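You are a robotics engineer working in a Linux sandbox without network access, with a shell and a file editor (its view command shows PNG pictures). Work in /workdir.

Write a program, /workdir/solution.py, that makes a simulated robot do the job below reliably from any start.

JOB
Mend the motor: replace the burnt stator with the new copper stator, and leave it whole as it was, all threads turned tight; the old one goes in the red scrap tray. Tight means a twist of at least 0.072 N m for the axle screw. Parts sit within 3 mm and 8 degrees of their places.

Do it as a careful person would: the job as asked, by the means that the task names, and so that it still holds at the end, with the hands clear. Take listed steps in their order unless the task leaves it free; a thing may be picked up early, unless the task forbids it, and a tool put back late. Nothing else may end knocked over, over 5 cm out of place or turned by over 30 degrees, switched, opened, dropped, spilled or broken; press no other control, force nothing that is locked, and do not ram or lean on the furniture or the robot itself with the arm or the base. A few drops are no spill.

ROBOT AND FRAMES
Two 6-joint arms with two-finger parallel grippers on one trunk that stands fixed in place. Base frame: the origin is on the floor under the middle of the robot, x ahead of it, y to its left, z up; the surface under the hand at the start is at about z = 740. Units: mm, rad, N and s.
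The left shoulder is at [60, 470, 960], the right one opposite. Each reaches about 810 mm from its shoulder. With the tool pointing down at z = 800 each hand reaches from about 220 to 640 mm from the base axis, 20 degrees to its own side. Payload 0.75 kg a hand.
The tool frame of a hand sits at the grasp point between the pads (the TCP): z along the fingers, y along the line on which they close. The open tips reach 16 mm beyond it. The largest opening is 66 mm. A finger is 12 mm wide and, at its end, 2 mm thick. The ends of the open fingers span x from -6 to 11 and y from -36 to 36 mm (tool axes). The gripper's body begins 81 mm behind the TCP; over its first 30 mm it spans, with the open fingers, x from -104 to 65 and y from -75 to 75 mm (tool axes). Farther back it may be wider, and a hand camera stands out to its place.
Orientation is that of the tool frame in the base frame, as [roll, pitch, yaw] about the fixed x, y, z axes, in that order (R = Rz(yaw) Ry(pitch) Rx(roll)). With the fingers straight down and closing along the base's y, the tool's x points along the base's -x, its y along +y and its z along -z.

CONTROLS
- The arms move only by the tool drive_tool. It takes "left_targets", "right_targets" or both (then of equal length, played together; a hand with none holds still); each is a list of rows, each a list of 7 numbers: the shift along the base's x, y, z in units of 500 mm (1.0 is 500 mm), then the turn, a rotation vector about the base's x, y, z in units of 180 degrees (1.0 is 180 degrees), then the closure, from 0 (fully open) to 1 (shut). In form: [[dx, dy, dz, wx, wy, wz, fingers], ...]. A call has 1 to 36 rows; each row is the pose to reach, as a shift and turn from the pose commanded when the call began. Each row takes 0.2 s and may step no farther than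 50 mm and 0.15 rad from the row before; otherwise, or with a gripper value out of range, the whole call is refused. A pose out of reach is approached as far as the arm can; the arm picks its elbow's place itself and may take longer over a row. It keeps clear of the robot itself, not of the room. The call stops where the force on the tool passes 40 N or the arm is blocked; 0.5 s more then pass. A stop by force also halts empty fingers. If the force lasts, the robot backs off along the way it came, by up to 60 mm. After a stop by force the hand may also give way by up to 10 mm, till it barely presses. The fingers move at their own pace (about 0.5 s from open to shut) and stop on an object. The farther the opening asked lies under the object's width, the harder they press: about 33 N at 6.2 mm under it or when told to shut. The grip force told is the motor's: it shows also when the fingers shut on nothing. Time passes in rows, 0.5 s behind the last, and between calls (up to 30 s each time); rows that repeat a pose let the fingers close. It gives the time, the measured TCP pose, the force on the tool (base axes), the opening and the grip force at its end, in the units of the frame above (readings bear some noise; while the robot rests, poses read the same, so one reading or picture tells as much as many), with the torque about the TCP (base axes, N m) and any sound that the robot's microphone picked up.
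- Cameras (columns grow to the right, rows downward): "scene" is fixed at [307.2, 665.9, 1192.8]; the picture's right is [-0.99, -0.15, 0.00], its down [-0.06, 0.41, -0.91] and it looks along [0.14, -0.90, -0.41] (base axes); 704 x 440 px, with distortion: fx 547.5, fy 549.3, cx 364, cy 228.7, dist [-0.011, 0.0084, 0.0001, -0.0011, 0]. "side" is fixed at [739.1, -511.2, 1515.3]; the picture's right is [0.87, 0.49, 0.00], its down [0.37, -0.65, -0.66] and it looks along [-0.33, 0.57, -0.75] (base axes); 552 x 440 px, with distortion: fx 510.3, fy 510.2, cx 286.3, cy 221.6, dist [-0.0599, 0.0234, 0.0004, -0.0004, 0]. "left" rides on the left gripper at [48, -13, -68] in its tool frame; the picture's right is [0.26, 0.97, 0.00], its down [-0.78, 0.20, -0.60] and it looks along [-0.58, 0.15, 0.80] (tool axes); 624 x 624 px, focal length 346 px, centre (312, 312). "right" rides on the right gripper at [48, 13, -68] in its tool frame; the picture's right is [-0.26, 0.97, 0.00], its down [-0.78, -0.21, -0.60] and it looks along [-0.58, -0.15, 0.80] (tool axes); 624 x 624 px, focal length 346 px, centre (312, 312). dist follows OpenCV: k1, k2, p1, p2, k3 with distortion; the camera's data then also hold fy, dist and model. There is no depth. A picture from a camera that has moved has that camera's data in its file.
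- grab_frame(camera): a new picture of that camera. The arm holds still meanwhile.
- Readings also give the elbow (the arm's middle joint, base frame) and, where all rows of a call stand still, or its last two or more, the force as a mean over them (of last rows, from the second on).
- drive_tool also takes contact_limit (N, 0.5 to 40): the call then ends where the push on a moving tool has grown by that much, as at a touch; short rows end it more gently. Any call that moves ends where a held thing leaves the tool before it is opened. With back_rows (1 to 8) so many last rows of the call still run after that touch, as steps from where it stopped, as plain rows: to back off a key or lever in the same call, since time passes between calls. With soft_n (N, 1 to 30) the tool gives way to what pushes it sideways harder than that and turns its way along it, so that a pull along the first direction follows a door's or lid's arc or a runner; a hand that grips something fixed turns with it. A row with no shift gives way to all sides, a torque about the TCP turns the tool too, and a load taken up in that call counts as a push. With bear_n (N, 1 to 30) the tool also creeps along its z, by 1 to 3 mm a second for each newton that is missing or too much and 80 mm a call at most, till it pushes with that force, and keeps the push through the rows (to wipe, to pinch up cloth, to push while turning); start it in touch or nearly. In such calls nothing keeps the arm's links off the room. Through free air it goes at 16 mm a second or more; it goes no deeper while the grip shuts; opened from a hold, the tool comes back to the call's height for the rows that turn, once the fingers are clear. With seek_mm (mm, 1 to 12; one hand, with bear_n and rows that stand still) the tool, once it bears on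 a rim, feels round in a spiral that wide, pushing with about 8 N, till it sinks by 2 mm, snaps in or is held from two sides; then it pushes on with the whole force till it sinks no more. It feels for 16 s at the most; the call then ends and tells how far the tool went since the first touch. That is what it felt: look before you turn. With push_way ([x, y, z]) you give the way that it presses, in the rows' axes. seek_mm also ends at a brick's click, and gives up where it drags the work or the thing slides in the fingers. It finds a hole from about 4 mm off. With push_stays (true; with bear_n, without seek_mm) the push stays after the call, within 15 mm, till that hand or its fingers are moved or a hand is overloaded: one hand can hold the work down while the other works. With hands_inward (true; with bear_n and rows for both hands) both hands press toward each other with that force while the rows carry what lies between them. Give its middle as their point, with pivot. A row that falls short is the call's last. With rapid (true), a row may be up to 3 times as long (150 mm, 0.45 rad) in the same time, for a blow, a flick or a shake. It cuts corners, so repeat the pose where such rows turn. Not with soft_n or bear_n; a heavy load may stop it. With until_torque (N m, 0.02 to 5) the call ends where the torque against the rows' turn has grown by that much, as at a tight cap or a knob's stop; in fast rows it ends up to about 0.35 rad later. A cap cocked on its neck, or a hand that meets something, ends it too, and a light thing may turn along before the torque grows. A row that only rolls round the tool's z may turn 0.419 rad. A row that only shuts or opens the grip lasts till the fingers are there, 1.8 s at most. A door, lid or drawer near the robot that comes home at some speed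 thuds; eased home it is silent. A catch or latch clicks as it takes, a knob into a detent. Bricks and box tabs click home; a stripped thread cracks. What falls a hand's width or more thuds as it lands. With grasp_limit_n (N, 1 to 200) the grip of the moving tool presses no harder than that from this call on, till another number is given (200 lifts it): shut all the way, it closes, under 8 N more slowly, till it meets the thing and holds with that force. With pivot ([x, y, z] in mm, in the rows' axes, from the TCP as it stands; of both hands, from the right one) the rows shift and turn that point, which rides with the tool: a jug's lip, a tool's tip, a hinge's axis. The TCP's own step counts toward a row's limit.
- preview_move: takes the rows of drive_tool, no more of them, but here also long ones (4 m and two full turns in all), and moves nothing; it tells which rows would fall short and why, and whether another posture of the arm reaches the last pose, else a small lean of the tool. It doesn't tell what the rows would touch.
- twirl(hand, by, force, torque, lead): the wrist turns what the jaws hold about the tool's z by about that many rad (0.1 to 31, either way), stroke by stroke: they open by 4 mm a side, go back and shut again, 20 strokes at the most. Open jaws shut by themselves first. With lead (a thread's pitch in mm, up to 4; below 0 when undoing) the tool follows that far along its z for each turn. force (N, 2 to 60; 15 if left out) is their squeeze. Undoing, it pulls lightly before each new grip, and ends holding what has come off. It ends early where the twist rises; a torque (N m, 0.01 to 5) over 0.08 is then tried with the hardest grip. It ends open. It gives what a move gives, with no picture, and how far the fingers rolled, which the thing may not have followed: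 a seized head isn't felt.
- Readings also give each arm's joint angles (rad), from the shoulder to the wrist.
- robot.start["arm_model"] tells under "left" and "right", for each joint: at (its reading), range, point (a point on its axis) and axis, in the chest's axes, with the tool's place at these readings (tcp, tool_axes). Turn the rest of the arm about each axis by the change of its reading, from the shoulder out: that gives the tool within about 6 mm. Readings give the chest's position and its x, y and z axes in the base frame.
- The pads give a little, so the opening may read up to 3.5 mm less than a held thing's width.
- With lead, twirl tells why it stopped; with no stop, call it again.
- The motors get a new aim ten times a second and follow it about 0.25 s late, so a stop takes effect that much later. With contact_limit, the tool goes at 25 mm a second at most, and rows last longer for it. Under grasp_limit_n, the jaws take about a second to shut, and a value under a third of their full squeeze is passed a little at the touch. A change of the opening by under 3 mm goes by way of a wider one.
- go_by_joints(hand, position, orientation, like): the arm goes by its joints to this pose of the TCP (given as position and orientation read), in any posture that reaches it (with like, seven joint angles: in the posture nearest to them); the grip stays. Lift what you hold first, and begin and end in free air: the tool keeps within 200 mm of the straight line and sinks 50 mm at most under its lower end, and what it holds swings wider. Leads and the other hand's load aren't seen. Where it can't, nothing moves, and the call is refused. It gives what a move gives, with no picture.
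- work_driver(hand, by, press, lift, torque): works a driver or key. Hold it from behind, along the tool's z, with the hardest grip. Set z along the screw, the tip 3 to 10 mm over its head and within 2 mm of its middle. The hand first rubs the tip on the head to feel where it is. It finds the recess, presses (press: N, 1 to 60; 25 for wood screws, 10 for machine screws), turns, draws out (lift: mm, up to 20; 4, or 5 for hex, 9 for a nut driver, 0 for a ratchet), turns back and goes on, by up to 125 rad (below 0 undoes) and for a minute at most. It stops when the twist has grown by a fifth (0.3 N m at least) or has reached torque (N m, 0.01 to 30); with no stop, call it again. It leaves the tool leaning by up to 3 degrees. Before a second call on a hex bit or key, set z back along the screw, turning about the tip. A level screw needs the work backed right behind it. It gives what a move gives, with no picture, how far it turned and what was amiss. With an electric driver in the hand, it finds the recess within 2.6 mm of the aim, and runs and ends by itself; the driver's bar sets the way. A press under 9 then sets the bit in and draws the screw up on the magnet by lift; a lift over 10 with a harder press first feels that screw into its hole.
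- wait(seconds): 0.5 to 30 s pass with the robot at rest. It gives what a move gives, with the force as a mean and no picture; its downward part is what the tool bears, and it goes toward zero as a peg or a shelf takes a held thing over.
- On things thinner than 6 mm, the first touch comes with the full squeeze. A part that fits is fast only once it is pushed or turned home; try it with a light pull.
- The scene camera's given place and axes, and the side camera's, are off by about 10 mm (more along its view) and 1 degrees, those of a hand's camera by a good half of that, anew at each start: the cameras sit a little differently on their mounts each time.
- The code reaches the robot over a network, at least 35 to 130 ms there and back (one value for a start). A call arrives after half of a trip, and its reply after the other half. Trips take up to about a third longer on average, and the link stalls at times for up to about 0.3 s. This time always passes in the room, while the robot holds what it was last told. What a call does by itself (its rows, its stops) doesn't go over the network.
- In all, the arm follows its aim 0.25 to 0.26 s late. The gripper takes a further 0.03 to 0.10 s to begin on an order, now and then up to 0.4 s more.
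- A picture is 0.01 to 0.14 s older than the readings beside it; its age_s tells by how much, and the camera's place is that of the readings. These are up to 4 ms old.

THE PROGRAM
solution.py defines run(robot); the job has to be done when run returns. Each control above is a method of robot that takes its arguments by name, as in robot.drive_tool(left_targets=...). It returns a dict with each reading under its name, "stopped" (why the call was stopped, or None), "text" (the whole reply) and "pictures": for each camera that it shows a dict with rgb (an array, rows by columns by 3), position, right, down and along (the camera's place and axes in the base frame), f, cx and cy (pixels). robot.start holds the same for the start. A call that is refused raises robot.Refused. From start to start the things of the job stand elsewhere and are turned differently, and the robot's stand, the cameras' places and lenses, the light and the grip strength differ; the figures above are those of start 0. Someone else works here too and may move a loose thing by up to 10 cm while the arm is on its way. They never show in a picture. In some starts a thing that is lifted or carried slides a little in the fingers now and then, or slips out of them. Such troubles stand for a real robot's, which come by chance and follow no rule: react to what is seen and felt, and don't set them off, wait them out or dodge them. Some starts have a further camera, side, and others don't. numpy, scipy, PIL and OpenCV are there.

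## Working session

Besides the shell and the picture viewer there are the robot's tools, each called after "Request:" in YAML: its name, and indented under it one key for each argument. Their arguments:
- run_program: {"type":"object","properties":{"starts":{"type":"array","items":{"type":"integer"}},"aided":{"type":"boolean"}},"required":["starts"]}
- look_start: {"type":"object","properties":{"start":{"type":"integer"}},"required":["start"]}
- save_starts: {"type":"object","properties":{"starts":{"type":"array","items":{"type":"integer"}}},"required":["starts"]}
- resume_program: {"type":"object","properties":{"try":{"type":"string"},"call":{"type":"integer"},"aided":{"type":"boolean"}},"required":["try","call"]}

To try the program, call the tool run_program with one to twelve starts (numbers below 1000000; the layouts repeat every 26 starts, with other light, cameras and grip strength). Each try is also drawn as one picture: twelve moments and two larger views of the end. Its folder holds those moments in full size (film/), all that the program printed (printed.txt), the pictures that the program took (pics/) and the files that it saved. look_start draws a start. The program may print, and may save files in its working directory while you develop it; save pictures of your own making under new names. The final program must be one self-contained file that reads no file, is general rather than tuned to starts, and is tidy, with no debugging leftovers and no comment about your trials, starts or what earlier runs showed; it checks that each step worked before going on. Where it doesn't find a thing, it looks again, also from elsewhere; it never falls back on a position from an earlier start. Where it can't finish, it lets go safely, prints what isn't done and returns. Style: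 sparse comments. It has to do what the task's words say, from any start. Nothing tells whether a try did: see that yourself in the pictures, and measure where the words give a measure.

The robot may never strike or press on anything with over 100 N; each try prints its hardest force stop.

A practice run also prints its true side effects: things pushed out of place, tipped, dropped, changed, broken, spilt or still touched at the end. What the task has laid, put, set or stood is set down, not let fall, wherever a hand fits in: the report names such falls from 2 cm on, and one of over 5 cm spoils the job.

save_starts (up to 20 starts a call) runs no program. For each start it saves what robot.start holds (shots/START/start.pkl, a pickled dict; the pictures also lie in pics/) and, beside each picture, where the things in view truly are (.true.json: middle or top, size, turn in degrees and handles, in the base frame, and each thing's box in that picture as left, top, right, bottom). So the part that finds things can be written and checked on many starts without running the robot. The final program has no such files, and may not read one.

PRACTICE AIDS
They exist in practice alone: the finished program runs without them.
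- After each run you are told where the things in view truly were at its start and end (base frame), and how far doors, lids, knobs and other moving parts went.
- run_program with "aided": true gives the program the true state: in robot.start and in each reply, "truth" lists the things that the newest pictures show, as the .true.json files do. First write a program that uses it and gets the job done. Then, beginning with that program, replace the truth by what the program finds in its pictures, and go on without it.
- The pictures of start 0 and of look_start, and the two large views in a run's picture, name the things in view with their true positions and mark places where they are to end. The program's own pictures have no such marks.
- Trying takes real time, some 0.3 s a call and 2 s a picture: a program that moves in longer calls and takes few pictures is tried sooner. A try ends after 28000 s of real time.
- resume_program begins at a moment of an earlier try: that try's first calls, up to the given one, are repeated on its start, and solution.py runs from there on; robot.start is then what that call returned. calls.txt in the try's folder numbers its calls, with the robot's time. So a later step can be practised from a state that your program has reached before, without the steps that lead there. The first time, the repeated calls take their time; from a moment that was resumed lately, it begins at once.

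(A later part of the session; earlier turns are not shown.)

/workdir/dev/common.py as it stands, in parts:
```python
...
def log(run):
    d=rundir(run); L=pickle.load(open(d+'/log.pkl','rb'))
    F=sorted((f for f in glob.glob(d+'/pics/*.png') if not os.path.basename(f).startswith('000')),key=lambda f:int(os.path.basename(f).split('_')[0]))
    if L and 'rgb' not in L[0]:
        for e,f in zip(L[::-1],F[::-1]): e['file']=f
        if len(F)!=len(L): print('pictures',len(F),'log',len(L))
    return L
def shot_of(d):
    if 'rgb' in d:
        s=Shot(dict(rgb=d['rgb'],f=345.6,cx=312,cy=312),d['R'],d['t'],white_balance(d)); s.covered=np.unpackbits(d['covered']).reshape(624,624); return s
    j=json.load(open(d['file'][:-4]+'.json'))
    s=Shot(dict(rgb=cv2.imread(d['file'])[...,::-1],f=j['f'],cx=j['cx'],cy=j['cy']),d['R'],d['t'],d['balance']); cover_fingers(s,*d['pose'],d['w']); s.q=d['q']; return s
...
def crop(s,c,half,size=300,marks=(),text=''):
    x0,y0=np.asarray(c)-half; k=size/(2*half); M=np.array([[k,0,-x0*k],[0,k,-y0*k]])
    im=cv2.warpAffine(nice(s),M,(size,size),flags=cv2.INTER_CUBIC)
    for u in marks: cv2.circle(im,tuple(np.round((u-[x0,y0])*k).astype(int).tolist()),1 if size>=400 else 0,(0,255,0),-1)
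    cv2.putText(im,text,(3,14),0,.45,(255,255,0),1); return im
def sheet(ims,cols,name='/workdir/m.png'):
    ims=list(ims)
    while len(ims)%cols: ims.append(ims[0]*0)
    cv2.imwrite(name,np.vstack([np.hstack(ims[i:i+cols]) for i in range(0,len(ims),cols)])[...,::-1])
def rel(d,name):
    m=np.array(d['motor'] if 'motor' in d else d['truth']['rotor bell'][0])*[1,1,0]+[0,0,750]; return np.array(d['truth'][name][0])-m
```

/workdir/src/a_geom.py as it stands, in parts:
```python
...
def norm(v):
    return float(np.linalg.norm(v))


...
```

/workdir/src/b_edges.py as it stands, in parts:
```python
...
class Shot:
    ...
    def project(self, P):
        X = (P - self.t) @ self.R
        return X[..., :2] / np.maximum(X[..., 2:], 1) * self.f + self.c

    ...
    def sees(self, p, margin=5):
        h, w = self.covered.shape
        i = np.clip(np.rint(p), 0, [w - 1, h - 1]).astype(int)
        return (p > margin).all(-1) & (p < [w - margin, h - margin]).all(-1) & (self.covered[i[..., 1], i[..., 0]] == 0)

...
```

```bash
cd /workdir && cat > dev/t8.py <<'E'
exec(open('/workdir/dev/common.py').read())
ims=[]
for r in ('032_start0','032_start2','032_start6','032_start12','032_start14','032_start17','032_start25'):
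    L=[d for d in log(r) if d['tag']=='scrap']; k=0
    for d in L[::max(1,len(L)//14)]:
        if 'burnt stator' not in d['truth']: continue
        s=shot_of(d); c=rel(d,'burnt stator'); p=s.project(c)
        if s.sees(p) and k<4 and (norm(c[:2])>30 or k==0): ims.append(crop(s,p,38*346/norm(s.t-c),250,(),'%s %d'%(r[9:],d['n']))); k+=1
sheet(ims,7)
E
python3 dev/t8.py
```

```text
(no output)
```

View /workdir/m.png

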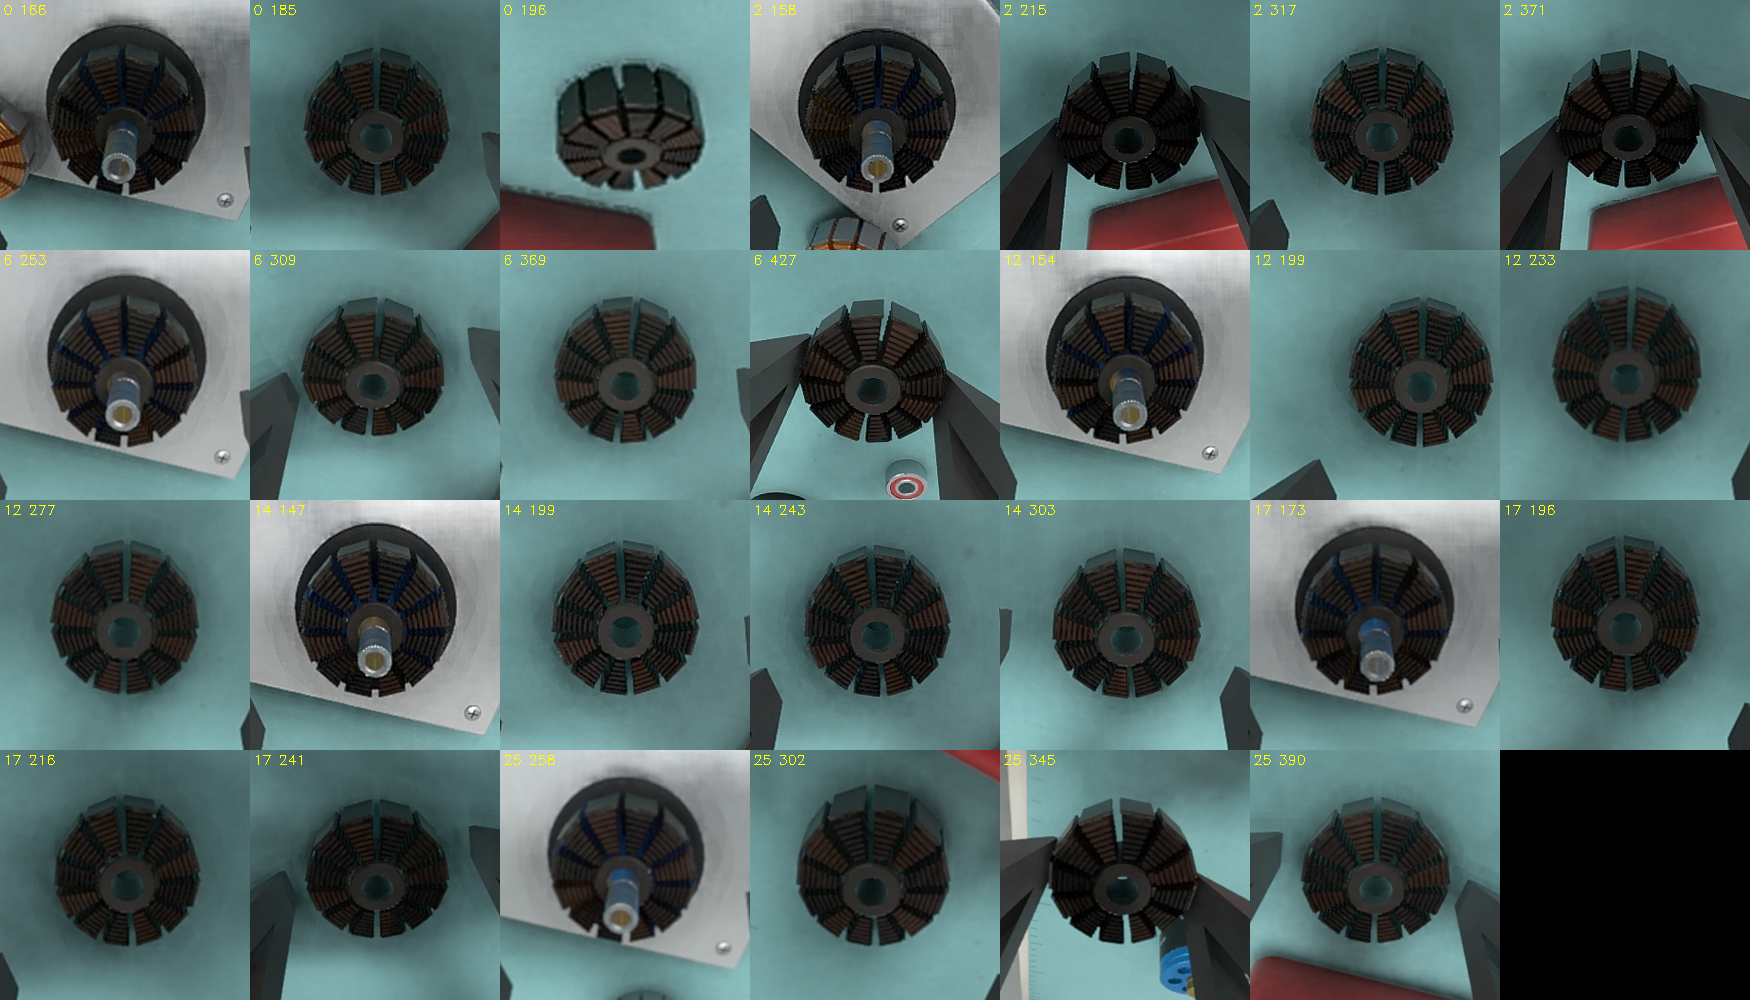

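```bash
cd /workdir && wc -l src/*.py dbg.py && cat b.sh && cat src/a_geom.py src/b_edges.py
```

```text
  115 src/a_geom.py
  271 src/b_edges.py
  243 src/c_arm.py
  242 src/d_things.py
   90 src/e_bench.py
  274 src/f_hands.py
  279 src/g_job.py
   92 dbg.py
 1606 total
#!/bin/bash
# b.sh [python lines appended to the debug build]; b.sh final -> the plain program
cd /workdir
if [ "$1" = final ]; then cat src/*.py main.py > solution.py; else cat src/*.py dbg.py > solution.py; [ -f "$1" ] && cat "$1" >> solution.py || echo "$1" >> solution.py; fi
python3 -m py_compile solution.py; python3 -m pyflakes solution.py 2>/dev/null
"""Replace the burnt stator of the lift motor: strip the axle, swap the stator, rebuild, tighten."""
import copy

import cv2
import numpy as np
from scipy.ndimage import gaussian_filter1d
from scipy.spatial.transform import Rotation

UP = np.array([0., 0., 1.])
DOWN = np.diag([-1., 1., -1.])
JOINTS = [0, 1, 3, 4, 5, 6]


class Trouble(Exception):
    pass


def vec(*v):
    return np.array(v, float)


def norm(v):
    return float(np.linalg.norm(v))


def unit(v):
    return v / (np.linalg.norm(v, axis=-1, keepdims=True) + 1e-12)


def rot(v):
    return Rotation.from_rotvec(v).as_matrix()


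def rotvec(R):
    return Rotation.from_matrix(R).as_rotvec()


def spin(angle):
    return rot([0, 0, angle])


def orthonormal(R):
    u, _, v = np.linalg.svd(R)
    return u @ v


def between(a, b):
    """The least turn that takes direction a to b."""
    axis = np.cross(a, b)
    return unit(axis) * np.arctan2(norm(axis), a @ b)


def tilt(R):
    return float(np.arccos(np.clip(abs(R[2, 2]), 0, 1)))


def levelled(R):
    return rot(between(R[:, 2], UP * np.sign(R[2, 2]))) @ R


def azimuth(v):
    return float(np.arctan2(v[1], v[0]))


def wrap(a, period=2 * np.pi):
    return (a + period / 2) % period - period / 2


def facing(yaw, lean=0.):
    """Tool axes with the fingers down, the camera looking toward yaw and the tips swung that way by lean."""
    return spin(yaw) @ rot([0, -lean, 0]) @ DOWN


class Chain:
    def __init__(self, model, chest):
        self.at = np.array(model['at'])[JOINTS]
        self.limits = np.array(model['range'])[JOINTS]
        self.points = np.array(model['point'])[JOINTS] + chest
        self.axes = unit(np.array(model['axis'])[JOINTS])
        self.tcp = np.array(model['tcp']) + chest
        self.R = orthonormal(np.array(model['tool_axes']).T)
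        self.shoulder = self.points[1]
        upper, self.forearm = self.points[2] - self.shoulder, norm(self.points[4] - self.points[2])
        self.span = norm(upper) + self.forearm
        self.hand = norm(self.tcp - self.points[4])
        lowest = rot(self.axes[1] * (self.limits[1, 1] - self.at[1])) @ upper
        self.lowest_elbow = norm(lowest[:2]), lowest[2]

    def forward(self, q):
        R, t, axes, points = np.eye(3), np.zeros(3), [], []
        turns = Rotation.from_rotvec(self.axes * (q - self.at)[:, None]).as_matrix()
        for axis, point, Q in zip(self.axes, self.points, turns):
            axes.append(R @ axis)
            points.append(R @ point + t)
            t = t + R @ (point - Q @ point)
            R = R @ Q
        p = R @ self.tcp + t
        return p, R @ self.R, np.vstack([np.cross(axes, p - np.array(points)).T, np.transpose(axes)])

    def inverse(self, p, R, q):
        q = np.array(q, float)
        for _ in range(40):
            p0, R0, J = self.forward(q)
            step = np.linalg.lstsq(J, np.r_[p - p0, rotvec(R @ R0.T)], rcond=None)[0]
            q += step / max(1, np.abs(step).max() / .3)
            q[2] = max(q[2], .3)
            if np.abs(step).max() < 1e-6:
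                break
        return q

    def slack(self, p, R):
        """How much farther the wrist could go from the shoulder at this tool pose."""
        wrist, (elbow_r, elbow_z) = p - self.hand * R[..., 2] - self.shoulder, self.lowest_elbow
        r, z = np.linalg.norm(wrist[..., :2], axis=-1), wrist[..., 2]
        return np.where(z * elbow_r > r * elbow_z, self.span - np.hypot(r, z), self.forearm - np.hypot(r - elbow_r, z - elbow_z))


# Hue and its spread, then ranges of saturation and value, once the table's colour has been brought to TEAL.
TEAL = vec(90, 143, 143)
COLOURS = {'table': (180, 13, (.24, .52), (45, 400)), 'blue': (211, 16, (.6, 1), (35, 400)),
           'red': (357, 13, (.45, 1), (30, 400)), 'copper': (24, 14, (.35, 1), (60, 400)),
           'yellow': (48, 12, (.5, 1), (70, 400)), 'dark': (0, 180, (0, .6), (0, 58))}


def disc(radius):
    return cv2.getStructuringElement(cv2.MORPH_ELLIPSE, (2 * radius + 1,) * 2)


def white_balance(picture):
    rgb = np.asarray(picture['rgb'])[..., :3].astype(np.float32)
    h, s, v = cv2.split(cv2.cvtColor(rgb, cv2.COLOR_RGB2HSV))
    table = (np.abs(h - 180) < 28) & (s > .2) & (s < .6) & (v > 50)
    return TEAL / np.median(rgb[table], 0) if table.mean() > .05 else np.ones(3)


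def sample(image, p):
    p = np.asarray(p, np.float32)
    flat = p.reshape(-1, p.shape[-2], 2)
    out = cv2.remap(image, flat[..., 0], flat[..., 1], cv2.INTER_LINEAR, borderMode=cv2.BORDER_REPLICATE)
    return out.reshape(p.shape[:-1] + image.shape[2:])


class Shot:
    """A picture with the place (t) and axes (R) of its camera; covered marks what the hand hides."""

    def __init__(self, picture, R=None, t=None, balance=1.):
        self.image = (np.asarray(picture['rgb'])[..., :3] * balance).astype(np.float32)
        self.f = vec(picture['f'], picture.get('fy', picture['f']))
        self.c = vec(picture['cx'], picture['cy']) - .5
        self.R = orthonormal(np.stack([picture[k] for k in ('right', 'down', 'along')], 1)) if R is None else R
        self.t = np.array(picture['position'], float) if t is None else t
        self.covered = np.zeros(self.image.shape[:2], np.uint8)
        self.cache = {}

    def redrawn(self, image):
        shot = copy.copy(self)
        shot.image, shot.cache = image, {}
        return shot

    def greyness(self):
        """The picture as bare metal shows in it: light and even, whatever the shading."""
        if 'greyness' not in self.cache:
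            self.cache['greyness'] = np.dstack([255 * self.image.min(2) / (self.image.max(2) + 20), .2 * self.image.mean(2)])
        return self.redrawn(self.cache['greyness'])

    def project(self, P):
        X = (P - self.t) @ self.R
        return X[..., :2] / np.maximum(X[..., 2:], 1) * self.f + self.c

    def ray(self, p):
        u = (np.asarray(p, float) - self.c) / self.f
        return np.concatenate([u, np.ones_like(u[..., :1])], -1) @ self.R.T

    def drop(self, p, z):
        d = self.ray(p)
        return self.t + d * ((z - self.t[2]) / np.minimum(d[..., 2:], -1e-3))

    def sees(self, p, margin=5):
        h, w = self.covered.shape
        i = np.clip(np.rint(p), 0, [w - 1, h - 1]).astype(int)
        return (p > margin).all(-1) & (p < [w - margin, h - margin]).all(-1) & (self.covered[i[..., 1], i[..., 0]] == 0)

    def coloured(self, name):
        if 'hsv' not in self.cache:
            self.cache['hsv'] = cv2.split(cv2.cvtColor(cv2.GaussianBlur(self.image, (0, 0), .8), cv2.COLOR_RGB2HSV))
        if name not in self.cache:
            (h, s, v), (hue, spread, saturation, value) = self.cache['hsv'], COLOURS[name]
            mask = (np.abs(wrap(h - hue, 360)) <= spread) & (s >= saturation[0]) & (s <= saturation[1])
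            self.cache[name] = (mask & (v > value[0]) & (v < value[1]) & (self.covered == 0)).astype(np.float32)
        return self.cache[name]

    def share(self, name, P, unseen=0.):
        """How many of the points in view have this colour, as a share."""
        p = self.project(P)
        seen = self.sees(p)
        return float(sample(self.coloured(name), p)[seen].mean()) if seen.sum() > len(p) / 4 else unseen

    def blobs(self, name, z, join=3):
        """Patches of a colour, as places on the plane at z with their areas in square mm."""
        mask = cv2.morphologyEx(self.coloured(name), cv2.MORPH_CLOSE, disc(join)).astype(np.uint8)
        for contour in cv2.findContours(mask, cv2.RETR_EXTERNAL, cv2.CHAIN_APPROX_NONE)[0]:
            if len(contour) > 16 and (unit(self.ray(contour[:, 0]))[:, 2] < -.35).all():
                hull = self.drop(cv2.convexHull(contour)[:, 0], z)[:, :2].astype(np.float32)
                m = cv2.moments(hull)
                if m['m00'] > 20:
                    yield vec(m['m10'] / m['m00'], m['m01'] / m['m00'], z), m['m00'], hull

    def across(self, P, T):
        """Image points and outward normals of edge points P that run anticlockwise along T."""
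        p = self.project(P)
        d = unit(self.project(P + .01 * T) - p)
        return p, np.stack([-d[..., 1], d[..., 0]], -1)

    def slopes(self):
        if 'slopes' not in self.cache:
            g = cv2.GaussianBlur(np.sqrt(self.image + 8), (0, 0), 1.3)
            self.cache['slopes'] = [cv2.Sobel(g, cv2.CV_32F, a, 1 - a, scale=.125) for a in (1, 0)]
        return self.cache['slopes']

    def contrast(self, p, n):
        gx, gy = self.slopes()
        return np.linalg.norm(sample(gx, p) * n[..., :1] + sample(gy, p) * n[..., 1:], axis=-1)

    def edges(self, p, n, reach):
        """Offset along n and strength of the sharpest edge near each p."""
        s = np.arange(-reach - 3, reach + 3.01, .5)
        profile = sample(self.image, p[:, None] + s[:, None] * n[:, None])
        d = 2 * np.linalg.norm(gaussian_filter1d(profile, 1.6, axis=1, order=1), axis=2)
        peak = (d[:, 6:-6] >= d[:, 5:-7]) & (d[:, 6:-6] >= d[:, 7:-5])
        rank = np.where(peak, np.sqrt(d[:, 6:-6]) / (1 + .5 * (s[6:-6] / reach) ** 2), 0)
        i, k = np.arange(len(p)), rank.argmax(1) + 6
        bend = np.minimum(d[i, k - 1] - 2 * d[i, k] + d[i, k + 1], -1e-6)
        return s[k] + np.clip(.25 * (d[i, k - 1] - d[i, k + 1]) / bend, -.5, .5), d[i, k] * peak.any(1)


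class Fit:
    def __init__(self, R, t, share, count, information):
        self.R, self.t, self.share, self.count, self.information = R, t, share, count, information


def fit_outline(shot, outline, R, t, prior, reaches=(4, 2.5, 1.5, 1.5), centre=None):
    """Pose (R, t) that lays outline(camera place in the thing's frame) on the picture's edges.

    prior holds the standard deviations of shift and turn about centre (the first guess if left out)."""
    R0, t0 = (R, t) if centre is None else centre
    stiff = np.diag(1 / np.asarray(prior, float) ** 2) if np.ndim(prior) == 1 else prior
    share, count, information = 0., 0, np.zeros((6, 6))
    for reach in reaches:
        P, T = outline((shot.t - t) @ R)
        p, n = shot.across(P @ R.T + t, T @ R.T)
        seen = shot.sees(p)
        if seen.sum() < 8:
            return Fit(R, t, 0., 0, np.zeros((6, 6)))
        P, p, n = P[seen], p[seen], n[seen]
        offset, strength = shot.edges(p, n, reach)
        goal, found = p + offset[:, None] * n, strength > 2
        for scale in (reach / 2, reach / 3, reach / 4, reach / 4):
            W = P @ R.T + t
            X = (W - shot.t) @ shot.R
            e = ((X[:, :2] / X[:, 2:] * shot.f + shot.c - goal) * n).sum(1)
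            m = n * shot.f / X[:, 2:]
            g = np.c_[m, -(m * X[:, :2]).sum(1) / X[:, 2]] @ shot.R.T
            A = np.c_[g, np.cross(W - t, g)]
            weight = found / (1 + (e / scale) ** 2) ** 1.5 * min(1, 25 / len(e)) / scale ** 2
            information = A.T @ (A * weight[:, None])
            x = -np.linalg.solve(information + stiff, A.T @ (weight * e) + stiff @ np.r_[t - t0, rotvec(R @ R0.T)])
            R, t = rot(x[3:]) @ R, t + x[:3]
        good = found & (np.abs(e) < .9)
        share, count = good.mean(), int(good.sum())
    return Fit(R, t, share, count, information)


def best_shift(shot, outline, R, t, shifts):
    """Of the given shifts of a thing, the one that shows most contrast along its outline."""
    P, T = outline((shot.t - t) @ R)
    every = max(1, len(P) // 90)
    p, n = shot.across((P[::every] @ R.T + t)[None] + shifts[:, None], (T[::every] @ R.T)[None])
    seen = shot.sees(p)
    score = (np.tanh(shot.contrast(p, n) / .5) * seen).sum(1) / (seen.sum(1) + .15 * p.shape[1])
    return t + shifts[score.argmax()], score.max()


def grid(half, step):
    axes = [np.arange(-np.floor(h / step), np.floor(h / step) + .5) * step for h in half]
    return np.stack(np.meshgrid(*axes, indexing='ij'), -1).reshape(-1, len(half))


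def ring(radius, z, count=72):
    a = np.linspace(0, 2 * np.pi, count, endpoint=False)
    return np.c_[radius * np.cos(a), radius * np.sin(a), z + 0 * a], np.c_[-np.sin(a), np.cos(a), 0 * a]


def frame(a, b, z, count=30):
    corners = np.array([[a, -b, z], [a, b, z], [-a, b, z], [-a, -b, z]])
    sides = np.roll(corners, -1, 0) - corners
    P = corners[:, None] + np.linspace(.04, .96, count)[:, None] * sides[:, None]
    return P.reshape(-1, 3), np.repeat(unit(sides), count, 0)


def segment(a, b, count=3):
    a, b = vec(*a), vec(*b)
    return np.linspace(a, b, count), np.tile(unit(b - a), (count, 1))


def around(P, count):
    return np.vstack([np.asarray(P, float) @ spin(2 * np.pi * i / count).T for i in range(count)])


def repeated(edge, count):
    return around(edge[0], count), around(edge[1], count)


def turned_away(edge, eye):
    """Edge points whose side wall the eye can't see, so that they lie on the silhouette."""
    P, T = edge
    return (np.cross(T, UP) * (eye - P)).sum(1) < 0


def behind(P, eye, radius, low, high, axis=(0, 0)):
    """Points that an upright cylinder hides from an eye above them."""
    start = np.maximum(low, P[:, 2])
    slant = (eye - P)[:, :2] / np.maximum(eye[2] - P[:, 2:], 1)
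    a = P[:, :2] - axis + slant * (start - P[:, 2])[:, None]
    d = slant * (high - start)[:, None]
    s = np.clip(-(a * d).sum(1) / ((d * d).sum(1) + 1e-9), 0, 1)
    return (start < high) & (np.linalg.norm(a + s[:, None] * d, axis=1) < radius)


def only(edge, keep):
    return edge[0][keep], edge[1][keep]


def far_side(edge, eye):
    return only(edge, turned_away(edge, eye))


def near_side(edge, eye):
    return only(edge, ~turned_away(edge, eye))


def unhidden(edge, eye, *cylinder):
    return only(edge, ~behind(edge[0], eye, *cylinder))


def joined(*edges):
    return np.vstack([e[0] for e in edges]), np.vstack([e[1] for e in edges])


# The three straight edges of a fingertip, in tool axes from its pad's plane.
FINGER = np.array([[[10.5, 7.36, 4.], [8.1, 2.01, 16.15]],
                   [[8.1, 0., 16.15], [-1.6, -.13, 15.84]],
                   [[-1.6, -.13, 15.84], [-5.9, 1.08, 4.05]]])
TIP = 16.


def finger_outline(width):
    edges = []
    for side in (-1, 1):
        for (a, b), s in zip(FINGER, (np.linspace(-.8, .9, 24), np.linspace(.15, .85, 8), np.linspace(.1, 1.8, 24))):
            P = (a + s[:, None] * (b - a) + [0, width / 2, 0]) * [1, side, 1]
            edges.append((P, np.tile(unit(b - a) * [side, 1, side], (len(s), 1))))
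    return joined(*edges)


def find_mount(picture, R, t, width):
    """Place of a hand camera in its tool frame, from the outline of the dark fingers."""
    shot, outline = Shot(picture, R, t), finger_outline(width)
    light = cv2.GaussianBlur(np.log(shot.image.max(2) + 10), (0, 0), 2)
    shifts = (grid((13, 13, 18), 1.5) * [1, 1, 1.5]) @ R.T
    p, n = shot.across(outline[0][None, ::2] + shifts[:, None], outline[1][None, ::2])
    score = np.clip(sample(light, p + 5 * n) - sample(light, p - 5 * n), -1, 1).mean(1)
    fit = fit_outline(shot, lambda eye: outline, np.eye(3), shifts[score.argmax()], [30] * 3 + [.03] * 3, (7, 4, 2, 1.5, 1.5))
    return fit.R.T @ R, fit.R.T @ (t - fit.t), fit.share


def cover(shot, P):
    hull = cv2.convexHull(np.rint(shot.project(P)).astype(np.int32))
    cv2.fillConvexPoly(shot.covered, hull, 1)
    cv2.polylines(shot.covered, [hull], True, 1, 9)


def cover_fingers(shot, p, R, width):
    a, b, c = FINGER
    corners = np.array([a[1], b[0], b[1], c[0] + 5.2 * (c[1] - c[0]), a[1] + 5.2 * (a[0] - a[1]), [24, 30, -44]])
    for side in (-1, 1):
        cover(shot, ((corners + [0, width / 2, 0]) * [1, side, 1]) @ R.T + p)
```

```bash
cd /workdir && cat src/c_arm.py src/d_things.py
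```

```text
# Per joint, rad: half the play that friction leaves about the command, and the sag under the arm's weight.
PLAY = vec(2.5, 14, 6, 4, 5, 4) / 1000
SAG = vec(0, -20, -12, 0, 3, 0) / 1000
RUN_UP = vec(6, 12, 10, 12, 12, 12) / 1000
OPEN = 66.
ROLL = 2.9


class Stuck(Trouble):
    pass


class Lost(Trouble):
    def __init__(self, thing, how='is not where it was'):
        super().__init__(f'the {thing.name} {how}')
        self.thing = thing


class Arm:
    """One arm. Poses count from the top of the motor's plate, under the axle (the site), and are true ones:
    the readings are corrected by the joint offsets that the pictures reveal."""

    def __init__(self, robot, hand, state):
        self.robot, self.hand, self.state = robot, hand, state
        self.side = 1 if hand == 'left' else -1
        self.chain = Chain(robot.start['arm_model'][hand], np.array(robot.start['chest position']))
        self.site = np.eye(3), vec(0, 0, 750)
        self.offsets, self.sag, self.heading = np.zeros(6), SAG.copy(), np.zeros(6)
        self.aim, self.in_step, self.closure = self.q, False, 0.
        self.load = self.held = None
        self.views = []
        picture = robot.start['pictures'][hand]
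        given, (p, R) = Shot(picture), self.read_pose()
        self.given_mount = self.mount = R.T @ given.R, R.T @ (given.t - p)
        self.balance = white_balance(picture)
        self.mount_known = False
        self.measure_mount(picture)

    def reading(self, name):
        return self.state[f'{self.hand}_{name}']

    def read_pose(self):
        return np.array(self.reading('position'), float), Rotation.from_euler('xyz', self.reading('orientation')).as_matrix()

    def to_site(self, p, R=np.eye(3)):
        return (p - self.site[1]) @ self.site[0], self.site[0].T @ R

    def from_site(self, p, R):
        return p @ self.site[0].T + self.site[1], self.site[0] @ R

    def place(self, q):
        return self.to_site(*self.chain.forward(q + self.offsets)[:2])

    @property
    def q(self):
        return self.chain.inverse(*self.read_pose(), np.array(self.reading('joint angles'))[JOINTS])

    @property
    def pose(self):
        return self.place(self.q)

    @property
    def p(self):
        return self.pose[0]

    @property
    def R(self):
        return self.pose[1]

    @property
    def width(self):
        return self.reading('gripper_width')

    def slack(self, p, R):
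        return self.chain.slack(*self.from_site(p, R))

    def outward(self, p):
        """The yaw that looks from the shoulder toward p."""
        return azimuth(p - self.to_site(self.chain.shoulder)[0])

    def within_reach(self, p, R):
        """p, drawn toward the shoulder if it is too far off."""
        p, back = np.array(p, float), spin(self.outward(p))[:, 0] * 3
        for _ in range(200):
            if self.slack(p, R) > 5:
                break
            p -= back
        return p

    def joints_for(self, p, R, near=None):
        return self.chain.inverse(*self.from_site(p, R), (self.q if near is None else near) + self.offsets) - self.offsets

    def note(self, reply):
        self.state.update({k: v for k, v in reply.items() if k.startswith(('left_', 'right_'))})
        return reply

    def jump(self, q):
        """Go by the joints, which also makes the commanded pose known exactly."""
        aim = q + self.sag
        p, R, _ = self.chain.forward(aim)
        try:
            reply = self.note(self.robot.go_by_joints(hand=self.hand, position=p.tolist(), like=np.insert(aim, 2, 0).tolist(),
                                                      orientation=Rotation.from_matrix(R).as_euler('xyz').tolist()))
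        except self.robot.Refused:
            return
        self.in_step = not reply['stopped']
        self.aim = aim if self.in_step else self.q + self.sag

    def play(self, aims, closures=None, **options):
        """Send joint aims as rows of drive_tool; a step that is too long for a row is split."""
        closures = [self.closure] * len(aims) if closures is None else closures
        steps, last = [], self.aim
        for aim, closure in zip(aims, closures):
            (p0, R0, _), (p1, R1, _) = self.chain.forward(last), self.chain.forward(aim)
            if self.in_step and np.abs(aim - last)[:5].max() < 1e-9:
                parts = int(abs(aim[5] - last[5]) / .415) + 1
            else:
                parts = int(max(norm(p1 - p0) / 44, norm(rotvec(R1 @ R0.T)) / .14, np.abs(aim - last).max() / .3)) + 1
            steps += [(last + (aim - last) * i / parts, closure) for i in range(1, parts + 1)]
            last = aim
        while steps:
            (p0, R0, _), rows = self.chain.forward(self.aim), []
            for aim, closure in steps[:36]:
                p, R, _ = self.chain.forward(aim)
                rows.append([*((p - p0) / 500).tolist(), *(rotvec(R @ R0.T) / np.pi).tolist(), float(closure)])
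            reply = self.note(self.robot.drive_tool(**{self.hand + '_targets': rows}, **options))
            self.aim, self.closure, steps = aim, closure, steps[36:]
            if reply['stopped'] or 'bear_n' in options:
                self.aim, self.in_step, steps = self.q + self.sag, False, []
            if self.load and self.width < self.load.width - 8:
                raise Lost(self.let_go(), 'slipped out of the fingers')
        return not reply['stopped']

    def follow(self, poses):
        qs = [self.q]
        for p, R in poses:
            qs.append(self.joints_for(p, R, qs[-1]))
        return qs

    def line(self, p, R, step):
        """Joint angles along the straight line to a pose, both ends included."""
        p0, R0 = self.pose
        turn = rotvec(R @ R0.T)
        count = int(max(norm(p - p0) / step, norm(turn) / .13)) + 1
        return self.follow((p0 + s * (p - p0), rot(s * turn) @ R0) for s in np.arange(1, count + 1) / count)

    def lead(self, qs):
        """Aims that take the joints through these angles in spite of sag and friction."""
        aims = []
        for before, q in zip(qs, qs[1:]):
            self.heading = np.where(np.abs(q - before) > 4e-4, np.sign(q - before), self.heading)
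            aims.append(q + self.sag + self.heading * PLAY)
        return aims

    def learn(self, q, gain):
        self.sag = self.sag + gain * np.clip(q - self.q, -.03, .03)

    def move(self, p, R, step=40., **options):
        return self.play(self.lead(self.line(p, R, step)), **options)

    def land(self, p, R, side=.5, height=1., tries=6, rise=12 * UP, worst=30.):
        """Come down on a pose till it is met; friction repeats only when each joint arrives the same way."""
        goal, sag = self.joints_for(p, R), self.sag
        back = self.joints_for(p + rise, R, goal) - goal
        back = np.where(np.abs(back) > RUN_UP / 2, np.sign(back), 1) * np.maximum(np.abs(back), RUN_UP)
        for i in range(tries):
            free = self.play(self.lead(self.line(p + rise, R, 25)[:-1] + [goal + back * s for s in (1, 1, .6, .25, 0)]))
            miss = self.p - p
            if not free or miss[2] > worst:
                self.sag = sag
                return False
            self.learn(goal, (.8, .6, .5)[min(i, 2)])
            if norm(miss[:2]) < side and abs(miss[2]) < height:
                break
        return norm(miss[:2]) < 2 * side and abs(miss[2]) < 2 * height

    def grip(self, width):
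        return self.play([self.aim], [float(np.clip(1 - width / OPEN, 0, 1))])

    def roll(self, angle, **options):
        return self.play([np.r_[self.aim[:5], angle]], **options)

    def relax(self):
        """Take off whatever push the command still holds."""
        self.heading = np.zeros(6)
        self.play([self.q + self.sag])

    def hold(self, part):
        p, R = self.pose
        self.load, self.held = part, (R.T @ part.R, (part.t - p) @ R)

    def carry_along(self):
        p, R = self.pose
        self.load.R, self.load.t = R @ self.held[0], p + R @ self.held[1]

    def let_go(self):
        self.carry_along()
        part, self.load = self.load, None
        return part

    def measure_mount(self, picture):
        R, t, share = find_mount(picture, *self.given_mount, self.width)
        if share > .85:
            self.mount, self.mount_known = (R, t), True

    def look(self):
        picture = self.robot.grab_frame(camera=self.hand)['pictures'][self.hand]
        if not self.mount_known and self.width > OPEN - 3:
            self.measure_mount(picture)
        shot = Shot(picture, balance=self.balance)
        shot.q = self.q
        self.place_camera(shot)
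        cover_fingers(shot, *self.pose, self.width)
        return shot

    def place_camera(self, shot):
        p, R = self.place(shot.q)
        shot.R, shot.t = R @ self.mount[0], p + R @ self.mount[1]

    def shift_site(self, by):
        self.site = self.site[0], self.site[1] + self.site[0] @ by

    def calibrate(self, shot, fit):
        """Work out the joint offsets and the site anew, with one more view of the motor."""
        p, R = self.place(shot.q)
        noise = np.diag(vec(.4, .4, .5, .002, .002, .003) ** 2)
        weight = np.linalg.inv(np.linalg.inv(fit.information + np.diag(vec(1, 1, 1, 100, 100, 100) * 1e-3)) + noise)
        axes = np.kron(np.eye(2), self.site[0])
        self.views.append((shot.q, R.T @ fit.R, R.T @ (fit.t - p), axes @ weight @ axes.T))
        for _ in range(3):
            H = np.diag(np.r_[[1 / .04 ** 2] * 6, 1e-6, 1e-6, 1 / 3 ** 2, 1e-3])
            b = H @ np.r_[self.offsets, 0, 0, self.site[1][2] - 750, 0]
            for q, R_seen, t_seen, weight in self.views:
                p, R, J = self.chain.forward(q + self.offsets)
                e = np.r_[p + R @ t_seen - self.site[1], rotvec(R @ R_seen @ self.site[0].T)]
                A = np.c_[J, -np.eye(6)[:, [0, 1, 2, 5]]]
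                A[:3, :6] += np.cross(J[3:].T, R @ t_seen).T
                H, b = H + A.T @ weight @ A, b + A.T @ weight @ e
            x = -np.linalg.solve(H, b)
            self.offsets = self.offsets + x[:6]
            self.site = spin(x[9]) @ self.site[0], self.site[1] + x[6:9]


# Sizes of the motor, from the top of its plate.
TABLE = -10.
PLATE = (45.1, 60.1)
FLANGE = (24.5, 25.)
AXLE = 61.
SCREW = 71.3
DRIVER = 152.


def base_outline(eye):
    return joined(unhidden(frame(*PLATE, -1.2), eye, 26.5, 18, 60), near_side(ring(FLANGE[0], 23.2), eye))


def motor_outline(eye):
    return unhidden(joined(base_outline(eye), far_side(ring(24.45, 57.7), eye)), eye, 10, 58, SCREW)


def spot_motor(shot, yaws):
    """The best fit of the whole motor to any blue patch of the bell's size that has the table around it."""
    best = None
    for top, area, _ in shot.blobs('blue', 56):
        if 900 < area < 3600 and shot.share('table', top * [1, 1, 0] + ring(105, TABLE)[0]) > .4:
            guesses = [(*best_shift(shot, motor_outline, spin(yaw), top * [1, 1, 0], grid((12, 12, 0), 2)), yaw) for yaw in yaws]
            for t, _, yaw in sorted(guesses, key=lambda g: -g[1])[:3]:
                fit = fit_outline(shot.greyness(), motor_outline, spin(yaw), t, [20, 20, 20, .1, .1, .1], (10, 7, 5, 3, 2, 1.5, 1.5))
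                if fit.share > .6 and fit.count > (best.count if best else 100):
                    best = fit
    return best


def spot_driver(shot):
    """The place of a yellow cap that has a dark handle under it."""
    for cap, area, _ in shot.blobs('yellow', DRIVER - 10):
        handle = cap - np.outer(np.arange(18, 56, 3), UP)
        if 300 < area < 1100 and shot.share('dark', handle) + shot.share('yellow', handle) > .6:
            return cap


def coverage(shot, tint, areas, R, places):
    """For each place of a thing, how much more of its first areas than of its second ones is tinted."""
    shares = []
    for P in areas:
        p = shot.project(places[:, None] + P @ R.T)
        seen = shot.sees(p)
        shares.append((sample(tint, p) * seen).sum(1) / np.maximum(seen.sum(1), .6 * len(P)))
    return shares[0] - shares[1]


class Thing:
    """Something of known shape and colour. Its frame (R, t) has its origin in the middle of its top."""
    period = 0.
    least_match, least_share = .3, .5

    def __init__(self):
        self.R, self.t = np.eye(3), None

    def prepare(self, shot, t):
        """The picture to fit edges in, and how much each of its pixels has the thing's colour."""
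        return shot, cv2.GaussianBlur(shot.coloured(self.colour), (0, 0), 1.5)

    def fit(self, shot, R, t, shift, turn, axes=np.eye(3)):
        """The pose that the picture shows within about shift and turn (along these axes) of R, t; None if it isn't there."""
        shot, tint = self.prepare(shot, t)
        areas, shift, turn = self.areas((shot.t - t) @ R), vec(*shift), vec(*turn)
        sight = rot(between(UP, unit(t - shot.t))) * [1, 1, 2.5]

        def places(middle, count, step):
            P = middle + grid((count * step,) * 3, step) @ sight.T
            return P[(np.abs((P - t) @ axes) <= shift + 1.5 * step).all(1) | (P == middle).all(1)]

        def best(turns, places):
            scores = [coverage(shot, tint, areas, Q, places) for Q in turns]
            i, k = np.unravel_index(np.argmax(scores), np.shape(scores))
            return turns[i], places[k], scores[i][k]

        spins = [R @ spin(a) for a in np.unique(np.arange(-4, 5) * self.period / 9) if abs(a) <= turn[2]]
        turns = [rot(axes @ w) @ S for w in grid(turn * [1, 1, 0], .15) if norm(w) <= turn.max() for S in spins]
        R1, t1, _ = best(spins, places(t, 5, self.step))
        for step in (self.step / 2, self.step / 3):
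            R1, t1, _ = best(turns, t1 + grid((step, step, 0), step) @ sight.T)
            R1, t1, _ = best([R1], places(t1, 3, step))
        both = np.kron(np.eye(2), axes)
        prior = both @ np.diag(1 / np.r_[shift, turn[:2], turn[2] if self.period else .001] ** 2) @ both.T
        reaches = np.maximum(self.step * shot.f[0] / norm(t - shot.t) * vec(1, .7, .5, .35, 0, 0), (3, 2.5, 2, 2, 1.5, 1.5))
        starts = [(R, t)] + [(R1, t1 + depth * (t1 - shot.t)) for depth in (0, -.03, .03)]
        fit = max((fit_outline(shot, self.outline, *start, prior, reaches, (R, t)) for start in starts), key=lambda f: f.count)
        fit.match = coverage(shot, tint, areas, fit.R, fit.t[None])[0]
        return fit if fit.match > self.least_match and fit.share > self.least_share else None


class Tray(Thing):
    name, colour = 'scrap tray', 'red'
    half, height, floor = (65., 50.), 32., TABLE + 4
    period, step = np.pi, 5.
    least_match = .6

    def outline(self, eye, grow=0.):
        a, b = np.add(self.half, grow)
        return joined(far_side(frame(a, b, 0, 16), eye), near_side(frame(a, b, -self.height, 16), eye))

    def areas(self, eye):
        return self.outline(eye, -7)[0], self.outline(eye, 7)[0]

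    def places(self, inset):
        """Places on its floor that keep this far from its walls."""
        return grid((*np.subtract(self.half, 3 + inset), 0), 4) @ self.R.T + np.r_[self.t[:2], self.floor]

    def holds(self, place):
        return (np.abs((place - self.t) @ self.R)[:2] < self.half).all() and place[2] < self.t[2] + 10

    def search(self, shot):
        for t, area, hull in shot.blobs(self.colour, TABLE + self.height / 2, 4):
            if 7000 < area < 30000:
                for quarter in (0, 90):
                    R = spin(np.radians(cv2.minAreaRect(hull)[2] + quarter))
                    fit = self.fit(shot, R, np.r_[t[:2], TABLE + self.height], (25, 25, 3), (.02, .02, .3))
                    if fit:
                        yield fit


class Part(Thing):
    """A part of the motor. Its top sits at seat; going on, it first touches entry higher. It is gripped depth below its top."""
    doubt, vague, play = (.46, .46, 1), False, .8

    def __init__(self, mounted=True):
        self.R, self.t = np.eye(3), vec(0, 0, self.seat) if mounted else None
        self.home, self.inspected = (np.eye(3), np.zeros(3)), False

    def body(self):
        """Points round its top and its foot, in its own frame."""
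        return np.vstack([ring(self.radius, z, 16)[0] for z in (0, -self.height)])

    @property
    def mounted(self):
        return self.t is not None and norm(self.t - [0, 0, self.seat]) < 3

    def search(self, shot):
        """Fits to all patches of the right colour and size, on the table or on something low."""
        top = TABLE + 5 + self.height
        for t, area, _ in shot.blobs(self.colour, top - self.patch_depth, 4):
            if self.patch[0] < area < self.patch[1]:
                fit = self.fit(shot, levelled(self.R), np.r_[t[:2], top], (self.radius / 2, self.radius / 2, 7), self.doubt)
                if fit:
                    yield fit


class Stator(Part):
    radius, height, seat, entry, depth, width, opening = 20., 17., 42., 36., 7., 39.6, 56.
    play = 1.5
    period, step, patch, patch_depth = np.pi / 6, 2., (550, 2600), 2.
    sides = repeated(joined(segment((11, -1.87, -.55), (17, -3.16, -.55)), segment((17, 3.16, -.55), (11, 1.87, -.55))), 12)
    ends = repeated(segment((19, -2.5, -.6), (19, 2.5, -.6)), 12)
    windings = around([[r, y * r / 17, -1] for r in (11, 14, 17) for y in (-2, 0, 2)], 12)
    slots = around([[13, 0, -1], [17, 0, -1]] @ spin(np.pi / 12).T, 12)


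class NewStator(Stator):
    name, colour = 'copper stator', 'copper'
    step = 1.5

    def prepare(self, shot, t):
        """Closing the dark lines between the wires leaves the edges of the windings."""
        size = int(np.clip(.5 * shot.f[0] / norm(t - shot.t) + .5, 1, 3))
        shot = shot.redrawn(cv2.morphologyEx(shot.image, cv2.MORPH_CLOSE, disc(size)))
        orange = cv2.GaussianBlur(np.minimum(shot.image[..., 0] - shot.image[..., 2], 2.5 * (shot.image[..., 1] - shot.image[..., 2])), (0, 0), 1)
        return shot, np.clip(orange / 110, 0, 1)

    def outline(self, eye):
        return joined(ring(7.8, 0, 30), ring(4.33, 0, 18), self.sides, self.ends)

    def areas(self, eye):
        return self.windings, np.vstack([self.slots, ring(21.5, -1, 24)[0], ring(6.3, 0, 18)[0]])


class BurntStator(Stator):
    name, colour = 'burnt stator', 'dark'
    patch_depth, least_share, doubt, vague = 8.5, .3, (.02, .02, .01), True

    def outline(self, eye, grow=0.):
        return joined(far_side(ring(19.2 + grow, -1), eye), near_side(ring(19.4 + grow, -16), eye))

    def areas(self, eye):
        return np.vstack([self.windings, self.outline(eye, -2.5)[0]]), self.outline(eye, 3)[0]


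class Bearing(Part):
    name, colour = 'bearing', 'red'
    radius, height, seat, entry, depth, width, opening = 11., 11., 53., 19., 3., 20.4, 36.
    step, patch, patch_depth = 1., (130, 420), 0.

    def outline(self, eye):
        return joined(far_side(ring(11, -.54, 40), eye), near_side(ring(11, -10.25, 40), eye),
                      ring(8.74, -.23, 36), ring(6.2, -.23, 30), ring(4.38, 0, 20))

    def areas(self, eye):
        return ring(7.5, -.2, 30)[0], np.vstack([ring(10, 0, 20)[0], ring(5, 0, 20)[0]])


class Bell(Part):
    """The rotor bell; the washer and the loose screw ride on it."""
    name, colour = 'rotor bell', 'blue'
    radius, height, seat, entry, depth, width, opening = 24.3, 32., 58., 16., 12., 48.2, OPEN
    period, step, patch, patch_depth = np.pi / 3, 2., (1000, 3600), 2.
    holes = repeated((ring(4.6, 0, 12)[0] + [0, 14.8, 0], ring(4.6, 0, 12)[1]), 6)

    def in_view(self, edge, eye):
        return unhidden(unhidden(edge, eye, 10, 0, 9), eye, 6, 9, 19)

    def outline(self, eye):
        return joined(self.in_view(joined(far_side(ring(24, 0), eye), near_side(self.holes, eye)), eye),
                      near_side(ring(24.2, -9.2, 48), eye), near_side(ring(24.2, -32.2, 48), eye))

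    def areas(self, eye):
        face = np.vstack([ring(21.8, 0, 36)[0], around([[12, 0, 0], [15, 0, 0], [18, 0, 0]], 6)])
        holes = around([[0, 12.5, 0], [0, 17, 0], [2.3, 14.8, 0], [-2.3, 14.8, 0]], 6)
        return (self.in_view((face, face), eye)[0],
                np.vstack([self.in_view((holes, holes), eye)[0], far_side(ring(26.5, 0, 36), eye)[0], ring(6, 9, 8)[0]]))


class Screw(Thing):
    """The head of the axle screw, grey on the brass washer."""
    name, step, least_share = 'screw', .5, .35

    def prepare(self, shot, t):
        return shot.greyness(), np.clip((shot.greyness().image[..., 0] - 90) / 75, 0, 1)

    def outline(self, eye, grow=0.):
        return joined(far_side(ring(4.45 + grow, -.8, 32), eye), near_side(ring(4.62 + grow, -3.2, 32), eye))

    def areas(self, eye):
        return np.vstack([self.outline(eye, -grow)[0] for grow in (.6, 1.5)]), self.outline(eye, .8)[0]

    def recess(self, shot):
        """The head's top as seen from straight above, at 10 px a mm."""
        P = (grid((3, 3, 0), .1) + self.t).reshape(61, 61, 3)
        return sample(cv2.GaussianBlur(shot.image.mean(2), (0, 0), .8), shot.project(P))


def likeness(a, b):
    return float(cv2.matchTemplate(a, b[10:-10, 10:-10], cv2.TM_CCOEFF_NORMED).max())
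```

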